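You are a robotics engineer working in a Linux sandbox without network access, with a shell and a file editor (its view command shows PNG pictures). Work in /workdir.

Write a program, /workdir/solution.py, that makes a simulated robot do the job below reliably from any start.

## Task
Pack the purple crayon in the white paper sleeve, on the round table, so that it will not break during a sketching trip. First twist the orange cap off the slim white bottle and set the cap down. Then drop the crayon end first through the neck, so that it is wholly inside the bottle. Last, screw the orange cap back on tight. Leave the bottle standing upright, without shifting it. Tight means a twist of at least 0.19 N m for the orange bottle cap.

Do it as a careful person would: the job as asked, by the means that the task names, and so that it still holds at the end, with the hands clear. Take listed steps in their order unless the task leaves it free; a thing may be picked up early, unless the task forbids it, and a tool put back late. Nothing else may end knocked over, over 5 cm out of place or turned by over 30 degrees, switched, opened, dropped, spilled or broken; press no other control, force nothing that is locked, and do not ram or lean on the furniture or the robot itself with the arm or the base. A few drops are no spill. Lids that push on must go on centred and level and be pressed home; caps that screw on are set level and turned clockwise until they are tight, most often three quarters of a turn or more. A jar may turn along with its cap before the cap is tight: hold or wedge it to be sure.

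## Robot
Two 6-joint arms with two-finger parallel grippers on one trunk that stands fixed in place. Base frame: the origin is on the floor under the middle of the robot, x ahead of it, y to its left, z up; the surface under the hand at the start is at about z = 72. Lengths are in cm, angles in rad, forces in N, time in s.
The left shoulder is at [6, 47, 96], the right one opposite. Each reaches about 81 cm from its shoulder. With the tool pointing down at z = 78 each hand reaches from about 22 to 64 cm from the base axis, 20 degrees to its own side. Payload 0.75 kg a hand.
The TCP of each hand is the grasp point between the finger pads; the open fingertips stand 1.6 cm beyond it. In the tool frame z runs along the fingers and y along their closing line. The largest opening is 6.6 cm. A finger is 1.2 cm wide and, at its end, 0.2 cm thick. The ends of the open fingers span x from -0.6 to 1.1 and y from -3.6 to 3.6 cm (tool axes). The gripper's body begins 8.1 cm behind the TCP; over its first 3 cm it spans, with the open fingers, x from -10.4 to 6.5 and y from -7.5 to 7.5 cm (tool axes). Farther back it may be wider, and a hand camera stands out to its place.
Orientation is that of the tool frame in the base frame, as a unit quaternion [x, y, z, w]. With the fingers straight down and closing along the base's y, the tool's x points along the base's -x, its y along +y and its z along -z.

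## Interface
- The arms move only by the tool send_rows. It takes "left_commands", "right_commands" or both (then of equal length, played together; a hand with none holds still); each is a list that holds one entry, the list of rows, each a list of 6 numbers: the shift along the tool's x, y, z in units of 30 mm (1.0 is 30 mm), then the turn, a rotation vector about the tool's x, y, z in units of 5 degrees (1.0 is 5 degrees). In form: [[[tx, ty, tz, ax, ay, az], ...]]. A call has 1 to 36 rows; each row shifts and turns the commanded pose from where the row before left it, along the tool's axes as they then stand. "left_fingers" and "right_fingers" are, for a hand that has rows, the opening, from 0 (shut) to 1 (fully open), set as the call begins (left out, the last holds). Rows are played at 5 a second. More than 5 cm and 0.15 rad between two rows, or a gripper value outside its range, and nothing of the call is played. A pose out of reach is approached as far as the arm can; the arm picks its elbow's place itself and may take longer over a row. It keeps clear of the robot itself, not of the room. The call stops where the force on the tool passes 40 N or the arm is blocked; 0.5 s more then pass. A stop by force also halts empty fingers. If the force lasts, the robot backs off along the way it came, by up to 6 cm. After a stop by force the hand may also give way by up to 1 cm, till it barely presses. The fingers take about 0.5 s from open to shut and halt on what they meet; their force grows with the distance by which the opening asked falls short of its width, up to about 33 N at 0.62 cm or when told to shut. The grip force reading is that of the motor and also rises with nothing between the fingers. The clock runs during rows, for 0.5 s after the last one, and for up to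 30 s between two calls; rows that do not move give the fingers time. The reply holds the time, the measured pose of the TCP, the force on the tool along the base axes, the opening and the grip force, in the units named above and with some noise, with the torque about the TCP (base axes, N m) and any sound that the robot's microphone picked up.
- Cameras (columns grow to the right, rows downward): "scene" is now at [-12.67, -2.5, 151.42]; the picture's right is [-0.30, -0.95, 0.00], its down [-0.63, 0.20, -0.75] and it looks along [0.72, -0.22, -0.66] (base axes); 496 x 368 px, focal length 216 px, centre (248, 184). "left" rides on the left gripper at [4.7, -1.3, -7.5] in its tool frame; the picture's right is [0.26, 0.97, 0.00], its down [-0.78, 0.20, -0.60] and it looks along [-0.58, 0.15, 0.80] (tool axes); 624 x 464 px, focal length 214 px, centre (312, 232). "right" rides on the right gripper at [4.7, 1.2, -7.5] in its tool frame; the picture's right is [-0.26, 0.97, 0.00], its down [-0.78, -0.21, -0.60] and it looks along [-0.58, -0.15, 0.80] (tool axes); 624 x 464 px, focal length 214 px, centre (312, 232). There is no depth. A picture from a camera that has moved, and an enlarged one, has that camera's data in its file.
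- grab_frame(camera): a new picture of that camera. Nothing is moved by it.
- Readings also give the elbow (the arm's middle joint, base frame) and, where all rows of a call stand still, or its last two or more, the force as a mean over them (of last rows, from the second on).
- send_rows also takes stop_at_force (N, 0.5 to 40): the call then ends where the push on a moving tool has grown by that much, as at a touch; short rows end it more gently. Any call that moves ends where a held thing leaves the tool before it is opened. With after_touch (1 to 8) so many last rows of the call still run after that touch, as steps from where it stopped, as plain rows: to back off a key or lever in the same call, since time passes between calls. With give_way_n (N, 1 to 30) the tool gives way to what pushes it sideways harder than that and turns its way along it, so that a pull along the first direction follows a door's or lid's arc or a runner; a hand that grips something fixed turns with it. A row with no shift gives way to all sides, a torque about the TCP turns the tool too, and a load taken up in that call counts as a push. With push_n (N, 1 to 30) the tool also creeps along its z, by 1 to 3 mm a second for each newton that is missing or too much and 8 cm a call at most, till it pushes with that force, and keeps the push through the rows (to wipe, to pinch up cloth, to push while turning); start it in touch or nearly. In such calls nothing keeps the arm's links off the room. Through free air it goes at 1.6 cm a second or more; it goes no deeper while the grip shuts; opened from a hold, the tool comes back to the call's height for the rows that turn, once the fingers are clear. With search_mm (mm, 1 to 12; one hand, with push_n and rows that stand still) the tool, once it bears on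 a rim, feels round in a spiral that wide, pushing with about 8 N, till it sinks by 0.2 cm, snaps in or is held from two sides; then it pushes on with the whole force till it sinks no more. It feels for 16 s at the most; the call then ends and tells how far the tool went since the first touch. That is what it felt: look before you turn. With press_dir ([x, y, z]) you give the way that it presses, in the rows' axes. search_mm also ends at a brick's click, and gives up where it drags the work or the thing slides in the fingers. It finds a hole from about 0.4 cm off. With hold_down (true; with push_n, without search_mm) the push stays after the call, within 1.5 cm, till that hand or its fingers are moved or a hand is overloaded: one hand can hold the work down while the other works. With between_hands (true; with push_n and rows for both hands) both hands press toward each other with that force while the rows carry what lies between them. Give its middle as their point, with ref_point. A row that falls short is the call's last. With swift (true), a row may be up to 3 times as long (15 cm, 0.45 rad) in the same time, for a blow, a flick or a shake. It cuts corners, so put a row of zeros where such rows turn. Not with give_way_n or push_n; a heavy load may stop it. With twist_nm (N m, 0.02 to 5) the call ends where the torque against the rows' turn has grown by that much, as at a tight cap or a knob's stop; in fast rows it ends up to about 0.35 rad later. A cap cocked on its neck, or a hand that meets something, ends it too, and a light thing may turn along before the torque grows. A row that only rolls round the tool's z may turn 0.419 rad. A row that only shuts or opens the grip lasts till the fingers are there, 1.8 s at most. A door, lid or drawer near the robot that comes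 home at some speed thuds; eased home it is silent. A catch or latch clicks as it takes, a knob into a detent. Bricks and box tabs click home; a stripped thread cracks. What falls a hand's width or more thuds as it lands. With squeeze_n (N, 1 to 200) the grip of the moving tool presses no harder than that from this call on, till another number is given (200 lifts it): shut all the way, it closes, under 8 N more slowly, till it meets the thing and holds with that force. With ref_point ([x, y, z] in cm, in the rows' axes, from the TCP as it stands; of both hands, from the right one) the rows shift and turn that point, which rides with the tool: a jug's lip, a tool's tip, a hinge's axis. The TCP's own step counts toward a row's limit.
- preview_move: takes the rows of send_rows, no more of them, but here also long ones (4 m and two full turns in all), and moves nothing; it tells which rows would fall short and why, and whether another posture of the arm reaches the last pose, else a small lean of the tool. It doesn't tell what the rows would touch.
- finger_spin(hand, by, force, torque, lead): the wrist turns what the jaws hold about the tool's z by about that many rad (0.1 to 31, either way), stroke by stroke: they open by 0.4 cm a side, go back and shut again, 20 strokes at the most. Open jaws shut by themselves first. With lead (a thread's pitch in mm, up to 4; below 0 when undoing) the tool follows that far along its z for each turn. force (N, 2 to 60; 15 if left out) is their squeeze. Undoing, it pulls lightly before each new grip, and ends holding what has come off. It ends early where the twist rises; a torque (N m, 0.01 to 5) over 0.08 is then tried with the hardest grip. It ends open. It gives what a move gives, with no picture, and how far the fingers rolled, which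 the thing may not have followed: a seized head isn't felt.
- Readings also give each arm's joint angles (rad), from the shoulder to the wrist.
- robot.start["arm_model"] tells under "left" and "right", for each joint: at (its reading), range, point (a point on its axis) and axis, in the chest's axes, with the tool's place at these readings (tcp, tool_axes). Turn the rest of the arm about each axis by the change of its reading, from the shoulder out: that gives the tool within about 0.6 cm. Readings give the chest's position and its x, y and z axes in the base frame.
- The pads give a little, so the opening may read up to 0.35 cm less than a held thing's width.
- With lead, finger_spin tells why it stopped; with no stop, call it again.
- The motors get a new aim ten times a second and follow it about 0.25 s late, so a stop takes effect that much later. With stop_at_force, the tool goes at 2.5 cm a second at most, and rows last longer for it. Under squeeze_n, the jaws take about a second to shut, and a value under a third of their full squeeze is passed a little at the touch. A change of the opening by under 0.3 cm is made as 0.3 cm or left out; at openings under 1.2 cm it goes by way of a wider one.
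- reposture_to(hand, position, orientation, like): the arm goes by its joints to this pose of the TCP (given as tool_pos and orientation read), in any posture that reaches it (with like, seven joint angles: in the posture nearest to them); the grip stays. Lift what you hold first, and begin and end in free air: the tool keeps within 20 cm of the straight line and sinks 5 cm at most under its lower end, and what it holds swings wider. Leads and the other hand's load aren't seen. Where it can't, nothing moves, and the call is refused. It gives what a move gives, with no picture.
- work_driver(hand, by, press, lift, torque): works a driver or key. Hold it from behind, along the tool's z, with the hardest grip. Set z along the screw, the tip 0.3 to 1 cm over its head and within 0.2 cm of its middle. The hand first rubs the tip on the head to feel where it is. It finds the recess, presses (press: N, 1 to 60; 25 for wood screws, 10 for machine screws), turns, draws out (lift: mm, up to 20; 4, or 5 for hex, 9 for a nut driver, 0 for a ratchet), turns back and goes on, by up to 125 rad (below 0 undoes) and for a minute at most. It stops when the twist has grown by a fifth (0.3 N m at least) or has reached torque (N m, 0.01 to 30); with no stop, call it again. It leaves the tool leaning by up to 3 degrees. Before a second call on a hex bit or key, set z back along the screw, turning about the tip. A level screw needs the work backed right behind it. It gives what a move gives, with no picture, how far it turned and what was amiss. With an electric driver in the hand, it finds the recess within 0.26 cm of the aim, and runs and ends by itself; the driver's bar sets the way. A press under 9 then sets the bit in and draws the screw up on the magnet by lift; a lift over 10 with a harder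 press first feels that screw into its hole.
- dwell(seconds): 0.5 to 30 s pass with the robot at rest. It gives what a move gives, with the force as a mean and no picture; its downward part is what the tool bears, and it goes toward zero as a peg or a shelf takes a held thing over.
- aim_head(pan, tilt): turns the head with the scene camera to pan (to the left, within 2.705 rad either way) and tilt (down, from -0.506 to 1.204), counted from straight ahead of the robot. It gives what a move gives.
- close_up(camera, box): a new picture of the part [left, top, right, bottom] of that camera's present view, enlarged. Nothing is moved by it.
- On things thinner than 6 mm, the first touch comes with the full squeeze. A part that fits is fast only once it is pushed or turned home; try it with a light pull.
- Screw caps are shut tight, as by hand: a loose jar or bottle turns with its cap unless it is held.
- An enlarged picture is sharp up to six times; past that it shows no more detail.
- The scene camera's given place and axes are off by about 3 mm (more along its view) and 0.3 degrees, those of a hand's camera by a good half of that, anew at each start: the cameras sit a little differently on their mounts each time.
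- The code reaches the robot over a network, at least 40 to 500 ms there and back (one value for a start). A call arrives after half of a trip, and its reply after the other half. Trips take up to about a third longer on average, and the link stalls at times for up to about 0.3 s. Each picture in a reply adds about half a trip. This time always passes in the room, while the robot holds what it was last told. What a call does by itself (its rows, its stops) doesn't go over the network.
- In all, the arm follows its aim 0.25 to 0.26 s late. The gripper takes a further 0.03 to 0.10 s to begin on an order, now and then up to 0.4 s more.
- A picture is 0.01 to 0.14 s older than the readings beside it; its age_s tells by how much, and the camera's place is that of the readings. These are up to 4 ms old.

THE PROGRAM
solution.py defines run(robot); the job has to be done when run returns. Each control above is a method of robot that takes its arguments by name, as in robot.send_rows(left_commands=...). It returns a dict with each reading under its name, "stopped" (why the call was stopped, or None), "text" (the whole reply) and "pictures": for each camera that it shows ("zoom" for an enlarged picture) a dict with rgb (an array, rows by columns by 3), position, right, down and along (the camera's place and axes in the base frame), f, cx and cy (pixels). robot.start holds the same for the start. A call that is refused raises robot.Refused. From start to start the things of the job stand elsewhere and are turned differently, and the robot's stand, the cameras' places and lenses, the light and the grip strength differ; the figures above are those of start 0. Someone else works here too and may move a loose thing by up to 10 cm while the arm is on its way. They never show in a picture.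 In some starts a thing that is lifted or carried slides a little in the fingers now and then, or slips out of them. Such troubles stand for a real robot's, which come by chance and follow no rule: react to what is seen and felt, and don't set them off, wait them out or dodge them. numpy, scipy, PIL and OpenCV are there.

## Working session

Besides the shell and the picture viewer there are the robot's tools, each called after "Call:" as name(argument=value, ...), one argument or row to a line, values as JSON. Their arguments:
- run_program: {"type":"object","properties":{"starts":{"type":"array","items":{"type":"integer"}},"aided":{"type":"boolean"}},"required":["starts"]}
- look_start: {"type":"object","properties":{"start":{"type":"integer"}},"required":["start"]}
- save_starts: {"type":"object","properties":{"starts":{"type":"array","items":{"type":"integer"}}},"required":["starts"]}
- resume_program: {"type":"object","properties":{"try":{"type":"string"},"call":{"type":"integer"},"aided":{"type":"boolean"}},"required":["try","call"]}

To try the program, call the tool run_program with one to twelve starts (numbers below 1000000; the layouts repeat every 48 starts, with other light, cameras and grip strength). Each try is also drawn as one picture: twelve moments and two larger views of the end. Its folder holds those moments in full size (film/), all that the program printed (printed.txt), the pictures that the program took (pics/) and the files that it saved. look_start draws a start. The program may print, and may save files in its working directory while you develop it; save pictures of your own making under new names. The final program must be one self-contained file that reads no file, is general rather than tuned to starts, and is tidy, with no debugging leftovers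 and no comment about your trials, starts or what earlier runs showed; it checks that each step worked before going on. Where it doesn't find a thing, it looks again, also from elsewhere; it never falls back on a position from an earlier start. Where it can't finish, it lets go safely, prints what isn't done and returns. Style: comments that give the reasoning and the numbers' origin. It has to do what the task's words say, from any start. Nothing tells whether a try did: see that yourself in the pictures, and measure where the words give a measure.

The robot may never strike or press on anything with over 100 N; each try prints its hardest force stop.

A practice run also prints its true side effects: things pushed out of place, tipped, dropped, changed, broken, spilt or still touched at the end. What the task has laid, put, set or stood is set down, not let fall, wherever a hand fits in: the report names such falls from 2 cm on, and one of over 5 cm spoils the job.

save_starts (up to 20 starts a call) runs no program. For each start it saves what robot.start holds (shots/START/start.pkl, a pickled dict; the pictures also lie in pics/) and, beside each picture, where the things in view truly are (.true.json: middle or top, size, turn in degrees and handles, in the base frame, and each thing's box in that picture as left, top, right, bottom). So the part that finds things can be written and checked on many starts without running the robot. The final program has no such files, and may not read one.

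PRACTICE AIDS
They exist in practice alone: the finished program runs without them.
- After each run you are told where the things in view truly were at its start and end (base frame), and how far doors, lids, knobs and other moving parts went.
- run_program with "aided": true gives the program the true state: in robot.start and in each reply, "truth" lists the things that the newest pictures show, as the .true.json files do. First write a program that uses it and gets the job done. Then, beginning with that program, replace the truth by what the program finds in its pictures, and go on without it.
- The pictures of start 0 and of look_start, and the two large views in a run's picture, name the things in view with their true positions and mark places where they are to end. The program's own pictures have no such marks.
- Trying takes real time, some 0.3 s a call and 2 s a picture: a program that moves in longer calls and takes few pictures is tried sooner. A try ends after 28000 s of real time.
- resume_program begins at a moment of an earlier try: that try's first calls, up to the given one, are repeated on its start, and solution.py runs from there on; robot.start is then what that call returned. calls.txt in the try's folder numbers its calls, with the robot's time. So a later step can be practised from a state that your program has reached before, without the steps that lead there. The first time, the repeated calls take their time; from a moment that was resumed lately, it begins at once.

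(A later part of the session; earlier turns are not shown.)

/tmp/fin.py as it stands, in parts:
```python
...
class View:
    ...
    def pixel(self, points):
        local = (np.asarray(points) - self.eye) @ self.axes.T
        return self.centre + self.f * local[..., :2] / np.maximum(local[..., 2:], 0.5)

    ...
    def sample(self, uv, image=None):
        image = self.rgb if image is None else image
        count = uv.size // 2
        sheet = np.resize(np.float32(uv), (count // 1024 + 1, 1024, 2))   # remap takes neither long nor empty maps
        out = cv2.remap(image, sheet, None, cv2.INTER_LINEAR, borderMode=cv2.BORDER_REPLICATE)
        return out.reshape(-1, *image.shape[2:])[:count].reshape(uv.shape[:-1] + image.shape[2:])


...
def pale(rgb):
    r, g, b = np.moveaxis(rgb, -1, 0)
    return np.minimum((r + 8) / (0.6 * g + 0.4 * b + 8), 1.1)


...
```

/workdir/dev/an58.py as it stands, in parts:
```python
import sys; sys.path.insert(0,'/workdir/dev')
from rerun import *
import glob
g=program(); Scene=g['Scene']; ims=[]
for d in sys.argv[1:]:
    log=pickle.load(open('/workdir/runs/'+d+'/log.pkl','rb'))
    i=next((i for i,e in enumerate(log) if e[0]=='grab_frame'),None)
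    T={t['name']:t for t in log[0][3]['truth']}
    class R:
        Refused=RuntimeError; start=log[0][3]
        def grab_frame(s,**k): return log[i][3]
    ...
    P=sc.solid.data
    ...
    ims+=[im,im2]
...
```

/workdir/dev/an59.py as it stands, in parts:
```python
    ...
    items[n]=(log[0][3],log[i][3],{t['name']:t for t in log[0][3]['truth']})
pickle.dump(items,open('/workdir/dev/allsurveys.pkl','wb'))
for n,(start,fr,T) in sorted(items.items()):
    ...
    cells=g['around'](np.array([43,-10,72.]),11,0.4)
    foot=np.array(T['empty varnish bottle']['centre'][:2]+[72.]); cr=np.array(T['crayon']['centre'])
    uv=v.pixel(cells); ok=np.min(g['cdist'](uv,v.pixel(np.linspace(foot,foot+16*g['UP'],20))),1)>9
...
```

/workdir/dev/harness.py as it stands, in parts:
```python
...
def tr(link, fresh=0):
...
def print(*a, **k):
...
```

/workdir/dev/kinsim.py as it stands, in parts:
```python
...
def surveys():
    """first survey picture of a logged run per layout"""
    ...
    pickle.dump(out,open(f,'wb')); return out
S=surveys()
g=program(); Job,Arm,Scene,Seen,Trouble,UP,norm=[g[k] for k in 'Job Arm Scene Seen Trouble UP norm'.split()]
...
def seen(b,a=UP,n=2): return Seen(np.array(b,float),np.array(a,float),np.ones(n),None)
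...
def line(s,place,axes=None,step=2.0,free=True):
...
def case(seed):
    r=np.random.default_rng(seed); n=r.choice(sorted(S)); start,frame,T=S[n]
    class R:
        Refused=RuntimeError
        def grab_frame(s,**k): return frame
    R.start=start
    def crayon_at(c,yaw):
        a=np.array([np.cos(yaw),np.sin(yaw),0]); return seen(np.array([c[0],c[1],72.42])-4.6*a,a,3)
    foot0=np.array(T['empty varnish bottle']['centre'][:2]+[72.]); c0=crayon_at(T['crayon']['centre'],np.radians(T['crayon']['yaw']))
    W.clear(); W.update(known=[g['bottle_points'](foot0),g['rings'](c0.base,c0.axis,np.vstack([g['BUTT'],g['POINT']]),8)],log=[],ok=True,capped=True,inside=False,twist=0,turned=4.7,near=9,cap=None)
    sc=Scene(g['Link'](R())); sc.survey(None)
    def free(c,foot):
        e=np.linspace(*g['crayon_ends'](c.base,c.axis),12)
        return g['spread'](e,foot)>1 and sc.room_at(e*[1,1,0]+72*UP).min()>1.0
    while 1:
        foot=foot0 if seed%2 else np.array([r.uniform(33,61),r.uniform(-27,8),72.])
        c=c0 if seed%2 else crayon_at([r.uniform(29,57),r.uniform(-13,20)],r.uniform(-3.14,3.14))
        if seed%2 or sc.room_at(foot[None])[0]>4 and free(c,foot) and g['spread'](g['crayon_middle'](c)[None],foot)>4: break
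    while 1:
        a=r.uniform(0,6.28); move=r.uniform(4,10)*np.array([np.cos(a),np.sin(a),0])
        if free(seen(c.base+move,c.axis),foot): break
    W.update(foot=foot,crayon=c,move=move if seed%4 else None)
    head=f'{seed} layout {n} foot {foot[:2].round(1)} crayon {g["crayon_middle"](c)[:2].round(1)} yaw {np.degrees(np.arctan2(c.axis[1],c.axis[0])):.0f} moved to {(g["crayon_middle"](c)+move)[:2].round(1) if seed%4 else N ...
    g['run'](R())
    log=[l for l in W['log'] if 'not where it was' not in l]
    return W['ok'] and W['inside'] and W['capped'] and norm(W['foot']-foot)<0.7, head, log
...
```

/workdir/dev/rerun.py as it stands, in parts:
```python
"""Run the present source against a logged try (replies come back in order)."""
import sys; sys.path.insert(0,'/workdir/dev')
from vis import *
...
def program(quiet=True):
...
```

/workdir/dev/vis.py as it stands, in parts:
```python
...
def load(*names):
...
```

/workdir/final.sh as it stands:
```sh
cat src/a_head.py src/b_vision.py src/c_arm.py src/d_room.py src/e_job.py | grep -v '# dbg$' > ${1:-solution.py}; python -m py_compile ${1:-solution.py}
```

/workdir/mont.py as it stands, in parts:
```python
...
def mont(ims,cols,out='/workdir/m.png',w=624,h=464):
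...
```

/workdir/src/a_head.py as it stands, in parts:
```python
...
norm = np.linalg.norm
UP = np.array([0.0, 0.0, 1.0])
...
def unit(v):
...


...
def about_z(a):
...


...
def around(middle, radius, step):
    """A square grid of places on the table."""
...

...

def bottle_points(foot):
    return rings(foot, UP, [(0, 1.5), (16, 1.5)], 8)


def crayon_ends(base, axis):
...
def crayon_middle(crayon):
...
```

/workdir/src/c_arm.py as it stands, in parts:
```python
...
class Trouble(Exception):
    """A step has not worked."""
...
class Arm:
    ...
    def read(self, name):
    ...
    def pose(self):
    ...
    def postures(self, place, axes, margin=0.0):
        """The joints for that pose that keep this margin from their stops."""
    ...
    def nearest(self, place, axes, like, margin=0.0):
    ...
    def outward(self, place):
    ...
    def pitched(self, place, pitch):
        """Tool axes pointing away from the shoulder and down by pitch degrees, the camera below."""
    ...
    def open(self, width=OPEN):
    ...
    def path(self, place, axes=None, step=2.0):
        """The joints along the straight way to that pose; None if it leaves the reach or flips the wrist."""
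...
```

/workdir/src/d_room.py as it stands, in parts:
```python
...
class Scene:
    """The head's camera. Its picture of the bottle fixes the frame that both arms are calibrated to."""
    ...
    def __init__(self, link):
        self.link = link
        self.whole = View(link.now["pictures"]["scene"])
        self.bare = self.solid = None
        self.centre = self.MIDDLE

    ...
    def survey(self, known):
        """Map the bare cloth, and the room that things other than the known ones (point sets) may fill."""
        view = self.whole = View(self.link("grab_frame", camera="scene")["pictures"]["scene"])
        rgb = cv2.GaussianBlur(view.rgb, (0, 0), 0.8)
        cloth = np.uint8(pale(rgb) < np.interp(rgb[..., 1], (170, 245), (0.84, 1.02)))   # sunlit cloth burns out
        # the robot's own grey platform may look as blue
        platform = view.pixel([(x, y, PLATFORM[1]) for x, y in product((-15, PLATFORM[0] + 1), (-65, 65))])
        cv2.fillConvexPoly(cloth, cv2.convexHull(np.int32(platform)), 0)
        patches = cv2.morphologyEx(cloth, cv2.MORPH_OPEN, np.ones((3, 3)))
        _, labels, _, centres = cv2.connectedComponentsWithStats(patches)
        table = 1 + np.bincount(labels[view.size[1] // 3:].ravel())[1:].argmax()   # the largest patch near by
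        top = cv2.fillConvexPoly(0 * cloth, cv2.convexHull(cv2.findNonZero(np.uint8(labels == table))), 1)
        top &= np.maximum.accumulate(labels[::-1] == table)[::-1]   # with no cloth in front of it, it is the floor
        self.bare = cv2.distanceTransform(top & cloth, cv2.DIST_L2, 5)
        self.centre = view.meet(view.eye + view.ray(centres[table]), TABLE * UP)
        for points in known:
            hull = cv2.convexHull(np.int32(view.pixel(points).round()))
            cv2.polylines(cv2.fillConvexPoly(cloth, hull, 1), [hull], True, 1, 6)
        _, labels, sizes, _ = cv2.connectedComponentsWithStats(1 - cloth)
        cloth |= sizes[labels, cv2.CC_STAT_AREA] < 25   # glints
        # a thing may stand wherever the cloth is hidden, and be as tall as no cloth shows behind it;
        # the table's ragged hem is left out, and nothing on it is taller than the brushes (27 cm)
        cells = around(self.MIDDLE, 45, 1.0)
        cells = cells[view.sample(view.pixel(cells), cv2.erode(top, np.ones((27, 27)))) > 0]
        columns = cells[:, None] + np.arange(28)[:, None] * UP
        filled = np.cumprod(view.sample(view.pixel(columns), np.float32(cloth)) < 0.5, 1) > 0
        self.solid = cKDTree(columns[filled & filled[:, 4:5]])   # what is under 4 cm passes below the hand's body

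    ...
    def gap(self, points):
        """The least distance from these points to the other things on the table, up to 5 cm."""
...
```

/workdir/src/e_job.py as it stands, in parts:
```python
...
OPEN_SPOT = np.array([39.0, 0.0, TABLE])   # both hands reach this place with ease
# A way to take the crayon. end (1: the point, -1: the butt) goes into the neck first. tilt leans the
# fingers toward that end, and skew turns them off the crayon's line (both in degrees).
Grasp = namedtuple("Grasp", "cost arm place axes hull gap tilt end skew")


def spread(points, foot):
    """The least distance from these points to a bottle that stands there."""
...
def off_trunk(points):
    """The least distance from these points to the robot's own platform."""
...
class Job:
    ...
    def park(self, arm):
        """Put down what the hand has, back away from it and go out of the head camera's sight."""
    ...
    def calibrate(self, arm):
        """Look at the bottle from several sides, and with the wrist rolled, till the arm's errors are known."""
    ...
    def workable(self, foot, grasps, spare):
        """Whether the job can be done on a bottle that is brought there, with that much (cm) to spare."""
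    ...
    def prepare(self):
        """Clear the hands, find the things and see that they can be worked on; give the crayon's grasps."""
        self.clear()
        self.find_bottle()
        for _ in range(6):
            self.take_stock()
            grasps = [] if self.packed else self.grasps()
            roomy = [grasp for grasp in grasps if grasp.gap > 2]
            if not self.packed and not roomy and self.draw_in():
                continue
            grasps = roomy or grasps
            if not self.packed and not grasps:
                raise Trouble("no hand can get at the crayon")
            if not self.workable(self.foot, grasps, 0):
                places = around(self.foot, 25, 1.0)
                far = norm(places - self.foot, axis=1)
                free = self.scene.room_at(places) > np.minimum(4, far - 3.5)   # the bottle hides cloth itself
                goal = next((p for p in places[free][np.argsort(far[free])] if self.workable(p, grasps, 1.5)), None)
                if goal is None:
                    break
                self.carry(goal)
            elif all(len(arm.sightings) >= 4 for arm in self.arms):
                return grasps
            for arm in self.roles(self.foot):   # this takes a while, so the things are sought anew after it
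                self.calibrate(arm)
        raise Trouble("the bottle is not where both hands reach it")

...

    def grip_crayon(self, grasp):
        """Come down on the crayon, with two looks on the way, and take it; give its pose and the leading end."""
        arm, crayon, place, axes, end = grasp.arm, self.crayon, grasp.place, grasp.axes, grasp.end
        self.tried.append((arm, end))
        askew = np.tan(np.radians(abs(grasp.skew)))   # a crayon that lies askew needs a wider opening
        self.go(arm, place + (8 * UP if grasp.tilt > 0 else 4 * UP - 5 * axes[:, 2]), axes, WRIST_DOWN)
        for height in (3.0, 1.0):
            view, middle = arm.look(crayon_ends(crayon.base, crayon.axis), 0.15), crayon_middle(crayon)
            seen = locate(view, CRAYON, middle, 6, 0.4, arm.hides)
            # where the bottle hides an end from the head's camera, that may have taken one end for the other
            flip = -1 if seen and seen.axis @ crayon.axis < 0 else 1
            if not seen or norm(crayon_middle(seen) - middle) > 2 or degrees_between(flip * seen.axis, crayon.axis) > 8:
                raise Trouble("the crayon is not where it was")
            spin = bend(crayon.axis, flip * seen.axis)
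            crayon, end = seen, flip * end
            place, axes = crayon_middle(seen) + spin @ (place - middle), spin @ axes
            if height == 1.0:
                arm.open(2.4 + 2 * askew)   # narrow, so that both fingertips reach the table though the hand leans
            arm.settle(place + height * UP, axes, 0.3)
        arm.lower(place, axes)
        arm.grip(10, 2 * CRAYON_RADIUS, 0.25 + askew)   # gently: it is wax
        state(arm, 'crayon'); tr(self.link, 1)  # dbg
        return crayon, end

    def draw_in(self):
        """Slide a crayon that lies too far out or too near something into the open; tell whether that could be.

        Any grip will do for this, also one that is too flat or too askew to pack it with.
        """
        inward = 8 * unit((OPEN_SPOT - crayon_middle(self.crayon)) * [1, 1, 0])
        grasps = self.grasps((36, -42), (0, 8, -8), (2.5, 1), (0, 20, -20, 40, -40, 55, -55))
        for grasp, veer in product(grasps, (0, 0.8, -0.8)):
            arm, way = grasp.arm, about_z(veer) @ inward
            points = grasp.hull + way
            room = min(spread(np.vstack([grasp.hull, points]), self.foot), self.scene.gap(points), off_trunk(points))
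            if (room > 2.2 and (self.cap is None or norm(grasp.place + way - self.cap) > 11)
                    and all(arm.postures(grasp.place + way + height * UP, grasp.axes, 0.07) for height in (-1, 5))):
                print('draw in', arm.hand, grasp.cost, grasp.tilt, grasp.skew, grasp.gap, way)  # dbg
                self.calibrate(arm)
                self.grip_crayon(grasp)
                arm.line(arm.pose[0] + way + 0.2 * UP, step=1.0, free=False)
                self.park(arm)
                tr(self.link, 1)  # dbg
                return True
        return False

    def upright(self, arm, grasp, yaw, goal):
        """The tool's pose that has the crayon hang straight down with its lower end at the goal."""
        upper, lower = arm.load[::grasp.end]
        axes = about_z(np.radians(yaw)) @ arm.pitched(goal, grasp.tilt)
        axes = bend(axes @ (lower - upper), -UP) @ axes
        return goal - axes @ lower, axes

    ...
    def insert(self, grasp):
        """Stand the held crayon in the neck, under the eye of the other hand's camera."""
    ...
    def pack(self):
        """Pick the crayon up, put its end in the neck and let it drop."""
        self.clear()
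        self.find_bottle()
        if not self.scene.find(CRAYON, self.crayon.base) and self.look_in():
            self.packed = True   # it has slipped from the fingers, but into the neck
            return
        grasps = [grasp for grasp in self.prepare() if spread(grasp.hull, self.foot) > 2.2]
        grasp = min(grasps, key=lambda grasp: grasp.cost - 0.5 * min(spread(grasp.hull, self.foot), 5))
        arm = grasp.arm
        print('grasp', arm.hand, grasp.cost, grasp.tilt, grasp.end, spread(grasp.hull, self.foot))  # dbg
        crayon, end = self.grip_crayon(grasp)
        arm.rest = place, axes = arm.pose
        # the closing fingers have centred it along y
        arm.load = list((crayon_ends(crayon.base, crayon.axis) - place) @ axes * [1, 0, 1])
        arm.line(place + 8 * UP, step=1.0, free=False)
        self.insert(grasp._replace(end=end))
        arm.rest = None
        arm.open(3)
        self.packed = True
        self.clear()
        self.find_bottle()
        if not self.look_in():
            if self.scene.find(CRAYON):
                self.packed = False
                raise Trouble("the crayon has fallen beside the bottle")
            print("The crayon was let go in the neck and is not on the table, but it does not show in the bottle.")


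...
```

```bash
cd /workdir && python - <<'EOF'
p='src/d_room.py'; s=open(p).read()
old=s[s.index("        cloth = np.uint8(pale(rgb)"):s.index("        # the robot's own grey")]
new='''        # the cloth has 0.65 to 0.8 as much red as green, by the camera's cast; in the sun it burns out to white
        red = (rgb[..., 0] + 8) / (rgb[..., 1] + 8)
        usual = min(np.median(view.sample(view.pixel(around(self.MIDDLE, 12, 1.0)), red)), 0.8)
        cloth = np.uint8(red < np.interp(rgb[..., 1], (170, 245), (1.18 * usual, 1.02)))
'''
s=s.replace(old,new)
open(p,'w').write(s)
EOF
cat > dev/an60.py <<'EOF'
import sys; sys.path.insert(0,'/workdir/dev')
from rerun import *
g=program(); Scene=g['Scene']; ims=[]
items=pickle.load(open('/workdir/dev/allsurveys.pkl','rb'))
for n,(start,fr,T) in sorted(items.items()):
    class R:
        Refused=RuntimeError
        def grab_frame(s,**k): return fr
    R.start=start
    foot=np.array(T['empty varnish bottle']['centre'][:2]+[72.]); y=np.radians(T['crayon']['yaw']); a=np.array([np.cos(y),np.sin(y),0])
    sc=Scene(g['Link'](R())); sc.survey([g['bottle_points'](foot),g['rings'](np.array(T['crayon']['centre'])-4.6*a,a,np.vstack([g['BUTT'],g['POINT']]),8)])
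    P=sc.solid.data; near=P[(P[:,0]<52)&(np.abs(P[:,1])<30)]
    pot=next((np.array(v['centre']) for k,v in T.items() if 'brush' in k and 'pot' in k or 'cup' in k),None)
    if len(near): print(n,len(near),near.min(0),near.max(0))
    im=cv2.resize(np.ascontiguousarray(fr['pictures']['scene']['rgb'][:,:,::-1]),None,fx=1,fy=1,interpolation=cv2.INTER_CUBIC)
    b=sc.bare>0; im[b]=(im[b]*0.5+[0,120,0]).astype(np.uint8)
    for u in sc.whole.pixel(P[P[:,2]<72.5]): im[int(round(u[1])),int(round(u[0]))]=(255,0,255)
    c=(sc.whole.pixel(np.array([52,-10,72.]))).astype(int); im=np.pad(im,((200,200),(200,200),(0,0))); im=np.ascontiguousarray(im[c[1]+200-90:c[1]+200+80,c[0]+200-125:c[0]+200+125]); cv2.putText(im,str(n),(3,14),0,0.5,(0,255,255),1); ims.append(im)
mont(ims,8,w=250,h=170)
EOF
python dev/an60.py
```

```text
(no output)
```

View /workdir/m.png

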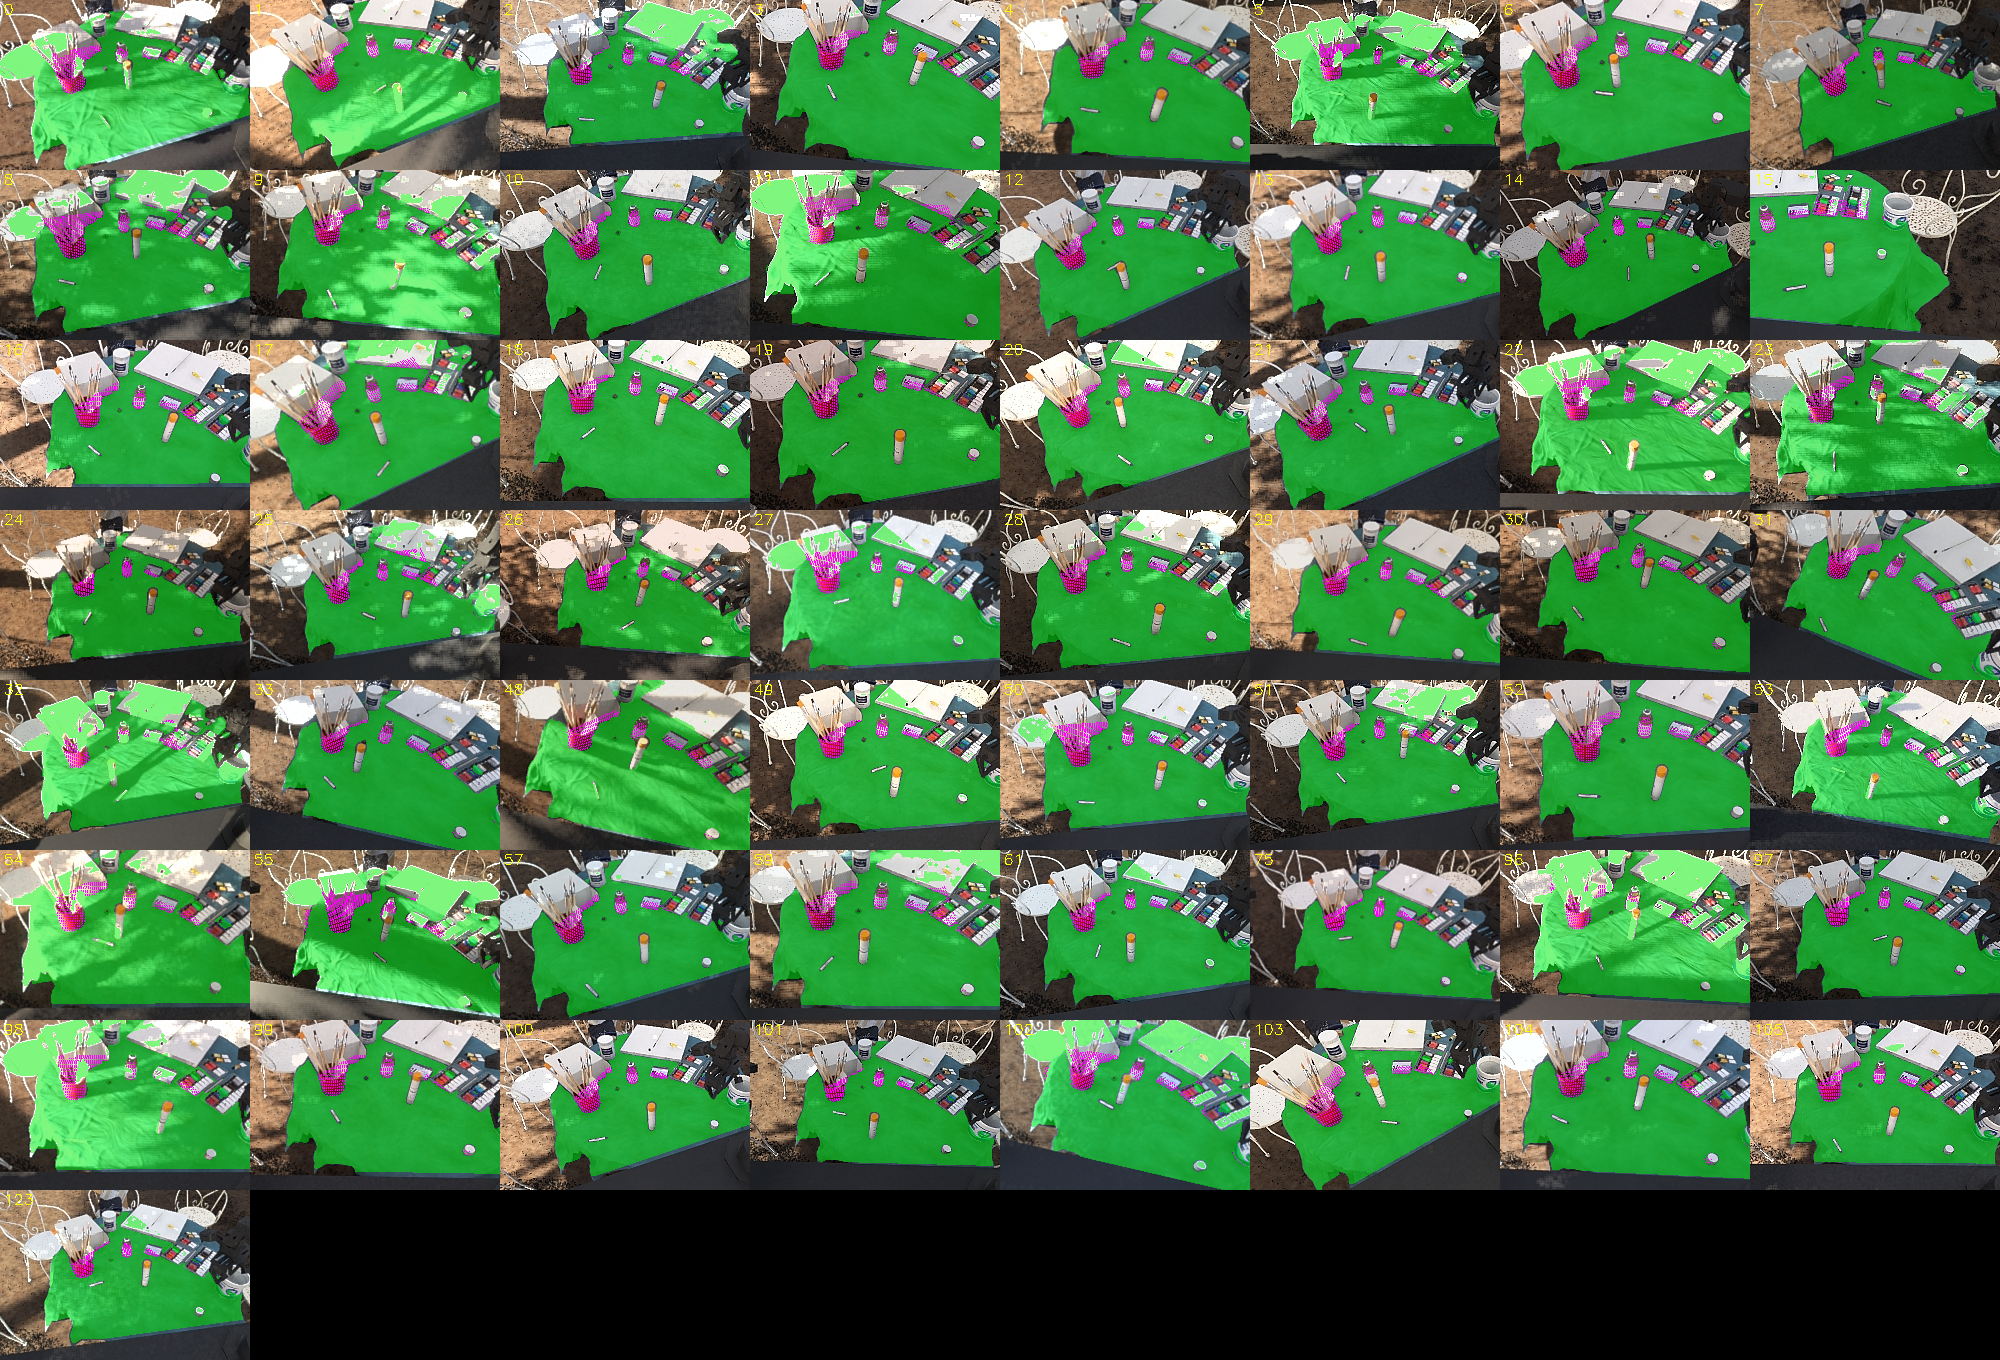

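```bash
cd /workdir && ls runs | grep start15; python dev/an58.py 026_start15; python - <<'EOF'
import pickle
it=pickle.load(open('/workdir/dev/allsurveys.pkl','rb'))
s,fr,T=it[15]
print({k:v for k,v in fr['pictures']['scene'].items() if k!='rgb'})
print([k for k in s if 'head' in k], s.get('head pan, tilt'))
print({k:v['centre'] for k,v in T.items()})
import numpy as np
print(sorted((round(float(np.degrees(np.arctan2(*s['pictures']['scene']['along'][1::-1])))),n) for n,(s,fr,T) in it.items()))
EOF
```

```text
013_start15
026_start15
{'position': array([-12.79,   0.72, 150.57]), 'right': array([ 0.091 , -0.9958,  0.    ]), 'down': array([-0.7327, -0.067 , -0.6772]), 'along': array([ 0.6744,  0.0617, -0.7358]), 'f': 250.4, 'cx': 248.0, 'cy': 184.0, 'age_s': 0.03}
['head pan, tilt'] [0.091, 0.827]
{'empty varnish bottle': [43.6, 7.9, 79.5], 'crayon': [35.6, 19.9, 72.4], 'orange bottle cap': [43.6, 7.9, 86.6], 'capped round paintbrush': [46.3, 50.4, 85.7], 'black round paintbrush': [46.4, 48.4, 84.4], 'narrow white paintbrush': [41.1, 46.8, 79.2], 'fine round paintbrush': [45.8, 49.3, 83.2], 'brown round paintbrush': [45.8, 49.9, 82.8], 'wide white paintbrush': [43.2, 49.0, 79.3], 'orange round paintbrush': [44.9, 52.0, 84.0], 'wide orange flat paintbrush': [38.4, 54.1, 83.9], 'dark flat paintbrush': [40.5, 54.2, 83.5], 'medium flat paintbrush': [41.9, 53.1, 82.1], 'small dark flat paintbrush': [40.7, 53.3, 81.7], 'red brush pot': [40.8, 48.6, 77.0], 'white bottle cap': [54.5, -12.1, 73.1]}
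[(-33, 103), (-28, 17), (-27, 21), (-26, 12), (-26, 14), (-24, 1), (-22, 10), (-20, 20), (-20, 100), (-18, 7), (-17, 0), (-17, 57), (-14, 13), (-13, 6), (-12, 8), (-10, 19), (-10, 25), (-10, 32), (-10, 51), (-9, 61), (-8, 123), (-6, 24), (-6, 28), (-6, 50), (-5, 2), (-4, 23), (-4, 49), (-4, 52), (-3, 27), (-2, 97), (-1, 54), (0, 16), (0, 18), (0, 22), (0, 98), (1, 5), (1, 59), (1, 99), (1, 101), (1, 105), (3, 4), (3, 96), (3, 104), (4, 30), (4, 75), (5, 9), (5, 15), (5, 26), (5, 29), (6, 11), (7, 3), (8, 55), (10, 53), (13, 33), (13, 48), (14, 102), (25, 31)]
```

View /workdir/m.png

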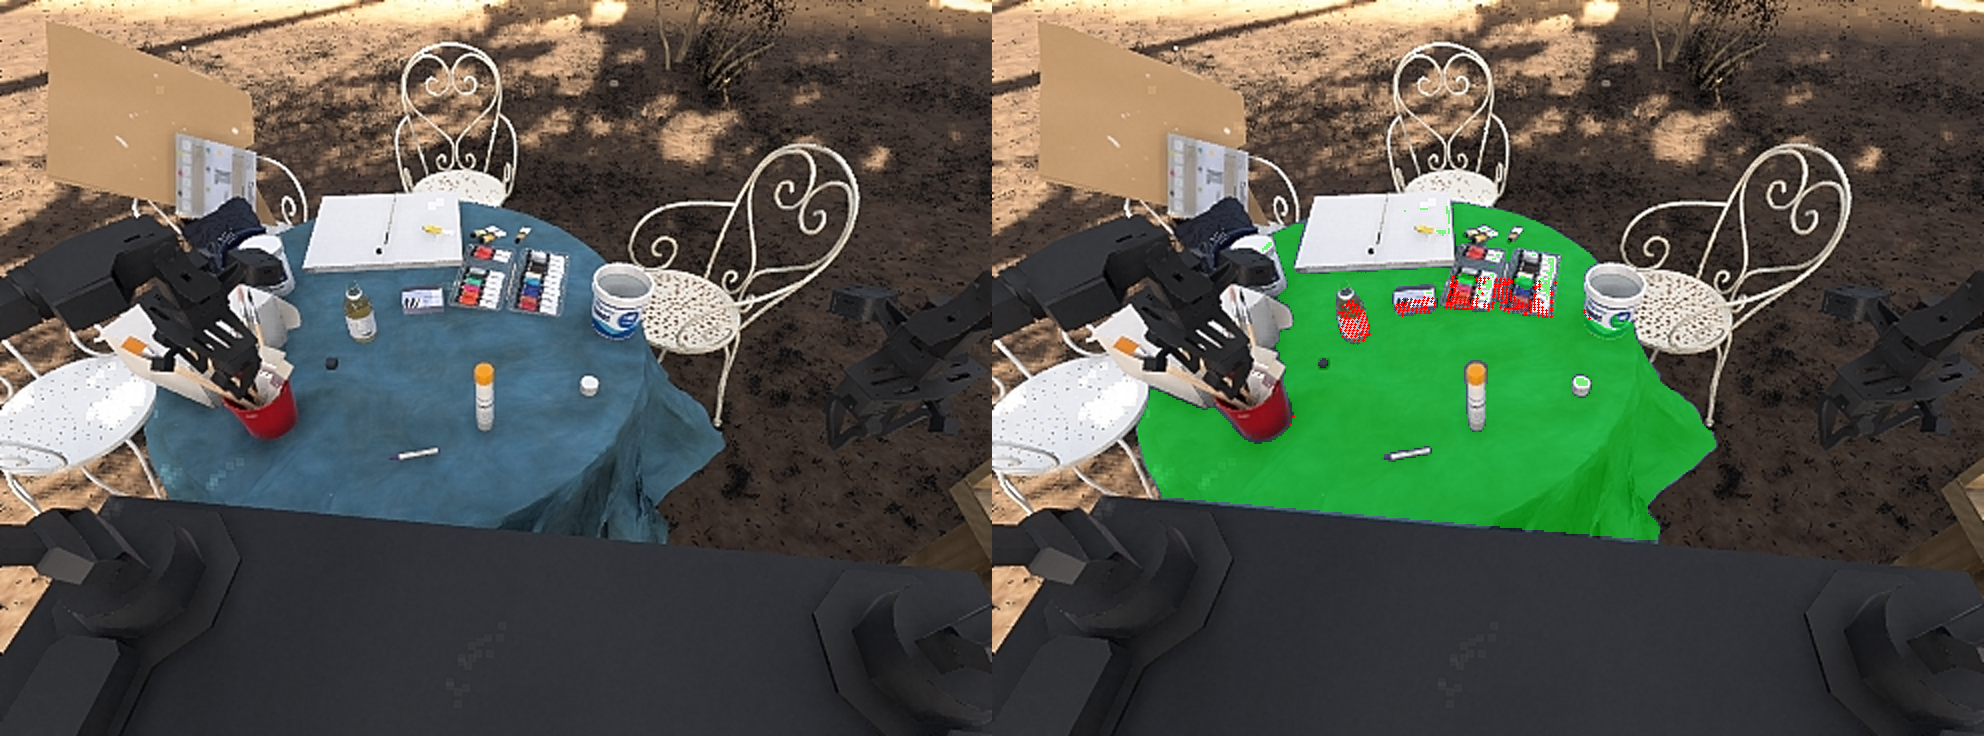

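```bash
cd /workdir && python - <<'EOF'
import pickle
it=pickle.load(open('/workdir/dev/allsurveys.pkl','rb'))
for n,(s,fr,T) in sorted(it.items()):
    if n<34: print(n,*[(k[:9],T[k]['centre'][:2]) for k in ('red brush pot','white bottle cap','empty varnish bottle','crayon') if k in T], s['left_tool_pos'], s['right_tool_pos'])
EOF
```

```text
0 ('white bot', [30.0, -40.0]) ('empty var', [54.2, -12.2]) ('crayon', [39.4, 1.5]) [28.47, 5.68, 109.26] [29.13, -20.21, 113.72]
1 ('white bot', [33.5, -43.6]) ('empty var', [38.5, -16.3]) ('crayon', [53.0, -12.5]) [29.02, 0.85, 105.42] [35.5, -36.24, 107.95]
2 ('white bot', [30.0, -40.0]) ('empty var', [41.4, -22.6]) ('crayon', [36.6, 10.5]) [28.99, 1.52, 105.39] [38.38, -32.93, 110.75]
3 ('white bot', [33.5, -43.6]) ('empty var', [58.6, -25.4]) ('crayon', [49.1, 6.8]) [28.45, 5.74, 105.52] [36.91, -33.21, 110.41]
4 ('empty var', [38.8, -19.6]) ('crayon', [40.7, 4.8]) [29.05, 0.93, 105.42] [28.75, -30.43, 115.86]
5 ('white bot', [30.0, -40.0]) ('empty var', [36.3, -7.4]) ('crayon', [49.4, 8.6]) [27.62, 8.75, 105.58] [32.26, -14.62, 105.6]
6 ('white bot', [30.0, -40.0]) ('empty var', [55.2, -7.2]) ('crayon', [52.0, -0.9]) [27.05, 10.58, 109.39] [31.19, -16.84, 109.2]
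7 ('red brush', [59.7, 9.0]) ('white bot', [26.4, -43.6]) ('empty var', [53.1, -13.8]) ('crayon', [42.0, -12.4]) [28.83, 3.24, 105.41] [33.86, -24.57, 105.65]
8 ('white bot', [30.0, -40.0]) ('empty var', [53.5, -15.4]) ('crayon', [45.2, 15.4]) [28.28, 6.54, 107.78] [35.56, -22.05, 105.73]
9 ('empty var', [39.0, -15.7]) ('crayon', [31.5, 7.2]) [28.89, 2.09, 105.51] [27.33, -22.56, 115.14]
10 ('white bot', [30.0, -47.1]) ('empty var', [36.7, -15.6]) ('crayon', [49.6, 2.8]) [28.82, 3.49, 105.49] [33.57, -29.71, 107.96]
11 ('red brush', [63.2, 12.6]) ('white bot', [30.0, -40.0]) ('empty var', [42.6, -4.4]) ('crayon', [41.4, 9.0]) [32.39, 14.35, 105.57] [32.58, -13.8, 105.59]
12 ('white bot', [30.0, -40.0]) ('empty var', [37.6, -6.2]) ('crayon', [51.1, -4.6]) [28.17, 6.91, 109.56] [30.44, -18.15, 109.36]
13 ('empty var', [41.5, -10.8]) ('crayon', [48.8, 3.0]) [28.55, 5.32, 108.81] [28.19, -21.51, 114.62]
14 ('white bot', [30.0, -40.0]) ('empty var', [46.6, -23.1]) ('crayon', [42.9, -9.3]) [39.62, 46.97, 107.61] [34.43, -37.85, 107.97]
15 ('red brush', [40.8, 48.6]) ('white bot', [54.5, -12.1]) ('empty var', [43.6, 7.9]) ('crayon', [35.6, 19.9]) [34.63, 23.53, 108.22] [28.49, -5.49, 105.51]
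16 ('white bot', [26.4, -43.6]) ('empty var', [47.0, -26.9]) ('crayon', [40.4, 5.2]) [29.02, 0.78, 105.47] [42.78, -37.81, 105.73]
17 ('red brush', [59.7, 9.0]) ('white bot', [26.4, -43.6]) ('empty var', [44.5, -10.5]) ('crayon', [32.9, -6.2]) [27.94, 7.65, 105.59] [37.79, -32.44, 110.63]
18 ('empty var', [56.4, -24.7]) ('crayon', [50.2, 5.9]) [28.85, 3.09, 105.36] [26.98, -23.0, 114.53]
19 ('white bot', [33.5, -43.6]) ('empty var', [36.3, -16.0]) ('crayon', [45.2, 4.0]) [28.6, 5.03, 105.48] [31.98, -26.97, 112.11]
20 ('white bot', [33.5, -43.6]) ('empty var', [55.9, -9.8]) ('crayon', [36.1, -5.4]) [27.42, 9.51, 107.94] [33.96, -24.48, 110.75]
21 ('white bot', [30.0, -40.0]) ('empty var', [47.9, -16.8]) ('crayon', [56.6, -4.6]) [28.83, 3.61, 107.63] [34.08, -24.28, 110.49]
22 ('white bot', [30.0, -40.0]) ('empty var', [33.7, -10.5]) ('crayon', [43.7, -0.8]) [28.47, 5.75, 108.26] [30.15, -18.58, 111.28]
23 ('white bot', [30.0, -40.0]) ('empty var', [56.6, -12.5]) ('crayon', [38.1, 7.1]) [28.32, 6.6, 109.84] [35.6, -21.9, 105.62]
24 ('white bot', [30.0, -40.0]) ('empty var', [43.7, -20.8]) ('crayon', [42.6, 10.4]) [28.67, 4.63, 105.51] [28.12, -21.54, 114.1]
25 ('empty var', [40.7, -22.3]) ('crayon', [44.1, -4.0]) [39.62, 47.08, 103.66] [31.37, -27.73, 115.87]
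26 ('white bot', [30.0, -47.1]) ('empty var', [50.2, -17.0]) ('crayon', [36.4, -11.0]) [28.8, 3.55, 105.53] [38.78, -31.83, 105.69]
27 ('white bot', [30.0, -40.0]) ('empty var', [49.4, -19.2]) ('crayon', [52.5, 5.3]) [28.27, 6.57, 105.56] [34.84, -23.1, 105.66]
28 ('white bot', [30.0, -40.0]) ('empty var', [34.9, -19.3]) ('crayon', [31.7, -5.0]) [28.95, 1.4, 105.43] [31.27, -39.62, 110.14]
29 ('red brush', [59.7, 9.1]) ('empty var', [34.2, -18.0]) ('crayon', [28.9, -3.2]) [29.02, 1.15, 105.47] [27.07, -31.89, 118.48]
30 ('white bot', [33.5, -43.6]) ('empty var', [61.1, -18.5]) ('crayon', [42.9, 10.1]) [28.88, 3.27, 105.49] [37.65, -28.91, 107.74]
31 ('white bot', [30.0, -40.0]) ('empty var', [52.4, -3.6]) ('crayon', [30.6, 8.4]) [27.77, 8.58, 110.28] [31.01, -17.09, 105.65]
32 ('white bot', [30.0, -40.0]) ('empty var', [44.1, -3.5]) ('crayon', [37.6, -6.8]) [27.38, 9.63, 105.5] [30.48, -18.1, 111.76]
33 ('red brush', [63.2, 12.6]) ('empty var', [50.4, -1.1]) ('crayon', [40.5, 9.3]) [32.37, 14.49, 105.64] [27.79, -8.17, 105.6]
```

```bash
cd /workdir && python - <<'EOF'
p='src/d_room.py'; s=open(p).read()
s=s.replace("cells = around(self.MIDDLE, 45, 1.0)","cells = around(self.MIDDLE, 65, 1.0)")
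open(p,'w').write(s)
p='src/e_job.py'; s=open(p).read()
s=s.replace('''# fingers toward that end, and skew turns them off the crayon's line (both in degrees).
Grasp = namedtuple("Grasp", "cost arm place axes hull gap tilt end skew")
''','''# fingers toward that end, and skew turns them off the crayon's line (both in degrees). With a drag,
# it is not packed yet but only slid that way over the table.
Grasp = namedtuple("Grasp", "cost arm place axes hull gap tilt end skew drag", defaults=[None])
''')
old=s[s.index("            grasps = [] if self.packed else self.grasps()"):s.index("                places = around(self.foot, 25, 1.0)")]
new='''            grasps = [] if self.packed else self.choices()
            ready = [grasp for grasp in grasps if spread(grasp.hull, self.foot) > 2.2]
            if ready and ready[0].drag is not None:
                self.draw_in(ready[0])
            elif not self.workable(self.foot, grasps, 0):
'''
s=s.replace(old,new)
s=s.replace('''            elif all(len(arm.sightings) >= 4 for arm in self.arms):
                return grasps
''','''            elif all(len(arm.sightings) >= 4 for arm in self.arms):
                return ready
''')
s=s.replace('''        grasps = [grasp for grasp in self.prepare() if spread(grasp.hull, self.foot) > 2.2]
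        grasp = min(grasps, key=lambda grasp: grasp.cost - 0.5 * min(spread(grasp.hull, self.foot), 5))
''','''        grasp = min(self.prepare(), key=lambda grasp: grasp.cost - 0.5 * min(spread(grasp.hull, self.foot), 5))
''')
old=s[s.index("    def draw_in(self):"):s.index("    def upright(self")]
new='''    def draw_in(self, grasp):
        """Slide the crayon into the open."""
        arm = grasp.arm
        print('draw in', arm.hand, grasp.cost, grasp.tilt, grasp.skew, grasp.gap, grasp.drag)  # dbg
        self.calibrate(arm)
        self.grip_crayon(grasp)
        arm.line(arm.pose[0] + grasp.drag + 0.2 * UP, step=1.0, free=False)
        self.park(arm)
        tr(self.link, 1)  # dbg

'''
s=s.replace(old,new)
new='''    def drags(self):
        """The ways to slide the crayon 8 cm inward. Any grip will do, also one too flat or askew to pack it with."""
        found, inward = [], 8 * unit((OPEN_SPOT - crayon_middle(self.crayon)) * [1, 1, 0])
        grasps = self.grasps((36, -42), (0, 8, -8), (2.5, 1), (0, 20, -20, 40, -40, 55, -55))
        for grasp, veer in product(grasps, (0, 0.8, -0.8)):
            way = about_z(veer) @ inward
            place, hull = grasp.place + way, np.vstack([grasp.hull, crayon_ends(*self.crayon[:2])]) + way
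            if (min(self.scene.gap(hull), off_trunk(hull)) > 2.2 and (self.cap is None or norm(place - self.cap) > 11)
                    and all(grasp.arm.postures(place + height * UP, grasp.axes, 0.07) for height in (-1, 5))):
                found.append(grasp._replace(hull=np.vstack([grasp.hull, hull - way / 2, hull]), drag=way))
        return found

    def choices(self):
        """The grasps with room round them; where the crayon lies too far out or too near something, the drags."""
        grasps = self.grasps()
        grasps = [grasp for grasp in grasps if grasp.gap > 2] or self.drags() or grasps
        if not grasps:
            raise Trouble("no hand can get at the crayon")
        return grasps

    def grip_crayon(self, grasp):'''
s=s.replace("    def grip_crayon(self, grasp):",new)
open(p,'w').write(s)
p='dev/kinsim.py'; s=open(p).read()
s=s.replace("S=surveys()","S=pickle.load(open('/workdir/dev/allsurveys.pkl','rb'))")
s=s.replace("""        if seed%2 or sc.room_at""","""        if n==15 and not seed%2:
            A=g['about_z'](0.79); f=lambda p:A@(p-[63.2,12.6,0])+[40.8,48.6,0]
            foot=f(foot); c=seen(f(c.base),A@c.axis,3)
            if foot[0]<33 or g['crayon_middle'](c)[0]<29: continue
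        if seed%2 or sc.room_at""")
open(p,'w').write(s)
EOF
sed -n '/    def prepare/,/    def put_back/p' src/e_job.py; nproc; time python dev/kinsim.py 3000 900
```

```text
    def prepare(self):
        """Clear the hands, find the things and see that they can be worked on; give the crayon's grasps."""
        self.clear()
        self.find_bottle()
        for _ in range(6):
            self.take_stock()
            grasps = [] if self.packed else self.choices()
            ready = [grasp for grasp in grasps if spread(grasp.hull, self.foot) > 2.2]
            if ready and ready[0].drag is not None:
                self.draw_in(ready[0])
            elif not self.workable(self.foot, grasps, 0):
                places = around(self.foot, 25, 1.0)
                far = norm(places - self.foot, axis=1)
                free = self.scene.room_at(places) > np.minimum(4, far - 3.5)   # the bottle hides cloth itself
                goal = next((p for p in places[free][np.argsort(far[free])] if self.workable(p, grasps, 1.5)), None)
                if goal is None:
                    break
                self.carry(goal)
            elif all(len(arm.sightings) >= 4 for arm in self.arms):
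                return ready
            for arm in self.roles(self.foot):   # this takes a while, so the things are sought anew after it
                self.calibrate(arm)
        raise Trouble("the bottle is not where both hands reach it")

    def put_back(self):
2
BAD 3249 layout 21 foot [ 47.9 -16.8] crayon [56.6 -4.6] yaw -154 moved to [63.2  1.4] ['carry', 'carry']
       4 pack: no hand can get at the crayon @prepare/choices
BAD 3357 layout 27 foot [ 49.4 -19.2] crayon [52.5  5.3] yaw -77 moved to [56.7  8.2] []
       4 uncap: no hand can get at the crayon @prepare/choices
BAD 3473 layout 5 foot [36.3 -7.4] crayon [49.4  8.6] yaw -103 moved to [57.7  5. ] []
       4 pack: no hand can get at the crayon @prepare/choices
BAD 3836 layout 15 foot [37.8 29.7] crayon [31.1 10.8] yaw 30 moved to None ['carry']
       5 put_back: the left arm cannot reach [22.4 28.7 85.1] @h/carry/hold/go
BAD 3849 layout 123 foot [ 49.4 -19.2] crayon [52.5  5.3] yaw -77 moved to [58.6  2.4] []
       4 uncap: no hand can get at the crayon @prepare/choices
bad 5 with troubles 5 of 900
real	5m43.544s
user	11m11.216s
sys	0m6.570s
```

```bash
cd /workdir && sed -i "s/n=r.choice(sorted(S)); start/n=r.choice(sorted(S)); n=int(os.environ.get('LAYOUT',n)); seed*=1+('LAYOUT' in os.environ); start/" dev/kinsim.py && time LAYOUT=15 python dev/kinsim.py 0 300
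```

```text
OK  16 layout 15 foot [59.2 26.8] crayon [30.1 42.2] yaw 6 moved to None ['draw_in', 'carry', 'carry']
       3 uncap: no straight way left in settle < grip_crayon < draw_in @prepare/h/draw_in/grip_crayon/settle/line
BAD 30 layout 15 foot [54.  28.9] crayon [36.1 43.3] yaw 147 moved to [31.2 49. ] []
       4 uncap: no hand can get at the crayon @prepare/choices
BAD 70 layout 15 foot [33.5 31.4] crayon [51.3 27.4] yaw -134 moved to [42.3 30.1] []
       5 uncap: the left arm cannot reach [26.4 35.5 85.1] @prepare/h/carry/hold/go
BAD 78 layout 15 foot [34.5 34.6] crayon [47.8 24.8] yaw 172 moved to [46.8 30.3] []
       5 uncap: the left arm cannot reach [27.1 37.8 85.1] @prepare/h/carry/hold/go
BAD 158 layout 15 foot [33.3 34.4] crayon [53.3 27.3] yaw -3 moved to [55.9 21.2] []
       5 uncap: the left arm cannot reach [25.9 37.8 85.1] @prepare/h/carry/hold/go
OK  360 layout 15 foot [43.8 15.9] crayon [31.2 41.8] yaw -18 moved to None ['draw_in']
       1 uncap: no straight way left in lower < grip_crayon < draw_in @prepare/h/draw_in/grip_crayon/lower/line
BAD 378 layout 15 foot [35.4 35. ] crayon [47. 32.] yaw -169 moved to [54.7 33.6] []
       5 uncap: the left arm cannot reach [27.9 38.1 85.1] @prepare/h/carry/hold/go
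BAD 440 layout 15 foot [34.9 35. ] crayon [47.9 26.9] yaw -23 moved to None []
       5 uncap: the left arm cannot reach [27.4 38.1 85.1] @prepare/h/carry/hold/go
BAD 450 layout 15 foot [44.4 38.4] crayon [30.9 46. ] yaw 180 moved to [36.8 39.1] []
       5 uncap: no hand can get at the crayon @prepare/choices
BAD 460 layout 15 foot [35.1 32.1] crayon [45.1 35.4] yaw -162 moved to None []
       5 uncap: the left arm cannot reach [27.9 35.8 85.1] @prepare/h/carry/hold/go
BAD 514 layout 15 foot [50.6 29.7] crayon [31.2 47. ] yaw -11 moved to [38.8 40.9] []
       5 uncap: no hand can get at the crayon @prepare/choices
BAD 548 layout 15 foot [34.3 32.8] crayon [51.2 22.8] yaw -94 moved to None []
       5 uncap: the left arm cannot reach [27.  36.5 85.1] @prepare/h/carry/hold/go
bad 10 with troubles 12 of 300
real	2m28.837s
user	4m44.235s
sys	0m3.099s
```

```bash
cd /workdir && cat > dev/an61.py <<'EOF'
import sys; sys.path.insert(0,'/workdir/dev')
from rerun import *
g=program(); UP=g['UP']
start,fr,T=pickle.load(open('/workdir/dev/allsurveys.pkl','rb'))[15]
class R: Refused=RuntimeError
R.start=start
job=g['Job'](R()); arm=job.arms[0]
print(arm.chain.limits.round(2))
for span in (28,31,34,37,40,45,50,55,60,65):
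    foot=np.array([6+span*0.8,47-span*0.6,72]); p=foot+9.3*UP; out=[]
    for pitch in (5,15,25,35,45,55):
        ax=arm.pitched(p,pitch)
        qs=[arm.nearest(x,ax,g['WRIST_AHEAD'],0.15) for x in (p,p+3*UP-8*arm.outward(p),p-9*ax[:,2])]
        out.append(' '.join('  -  ' if q is None else '%5.2f'%-q[4] for q in qs))
    print(span,' | '.join(out))
EOF
python dev/an61.py
```

```text
[[-3.05 -1.82  0.03 -3.05 -1.83 -3.05]
 [ 3.05  1.22  3.11  3.05  2.2   3.05]]
28   -     -     -   |   -     -     -   |  1.55   -     -   |  1.08   -     -   |  0.64   -     -   |  0.27   -   -0.26
31   -     -     -   |   -     -     -   |  1.39   -     -   |  0.96   -     -   |  0.57   -    0.13 |  0.22  0.06 -0.20
34   -     -     -   |  1.62   -     -   |  1.26   -     -   |  0.87   -     -   |  0.51  0.43  0.17 |  0.18  0.08 -0.17
37   -     -     -   |  1.49   -     -   |  1.15   -     -   |  0.79  0.81  0.63 |  0.45  0.41  0.19 |  0.13  0.08 -0.16
40  1.67   -     -   |  1.38  1.58  1.66 |  1.05  1.17  1.12 |  0.71  0.75  0.60 |  0.39  0.38  0.18 |  0.08  0.06 -0.16
45  1.49   -     -   |  1.21  1.37  1.43 |  0.91  1.01  0.98 |  0.59  0.65  0.53 |  0.28  0.31  0.15 | -0.01  0.01 -0.19
50  1.33  1.52  1.61 |  1.07  1.21  1.26 |  0.78  0.88  0.85 |  0.48  0.55  0.46 |  0.18  0.24  0.09 | -0.11 -0.06 -0.25
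55  1.18  1.36  1.44 |  0.93  1.07  1.11 |  0.65  0.76  0.74 |  0.36  0.45  0.37 |  0.07  0.15  0.02 | -0.22 -0.14 -0.32
60  1.04  1.21  1.29 |  0.79  0.94  0.97 |  0.52  0.65  0.63 |  0.24  0.35  0.28 | -0.05  0.06 -0.07 | -0.35 -0.23 -0.41
65  0.89  1.07  1.14 |  0.64  0.81  0.84 |  0.38  0.53  0.51 |  0.10  0.24  0.17 | -0.19 -0.05 -0.17 | -0.50 -0.34 -0.52
```

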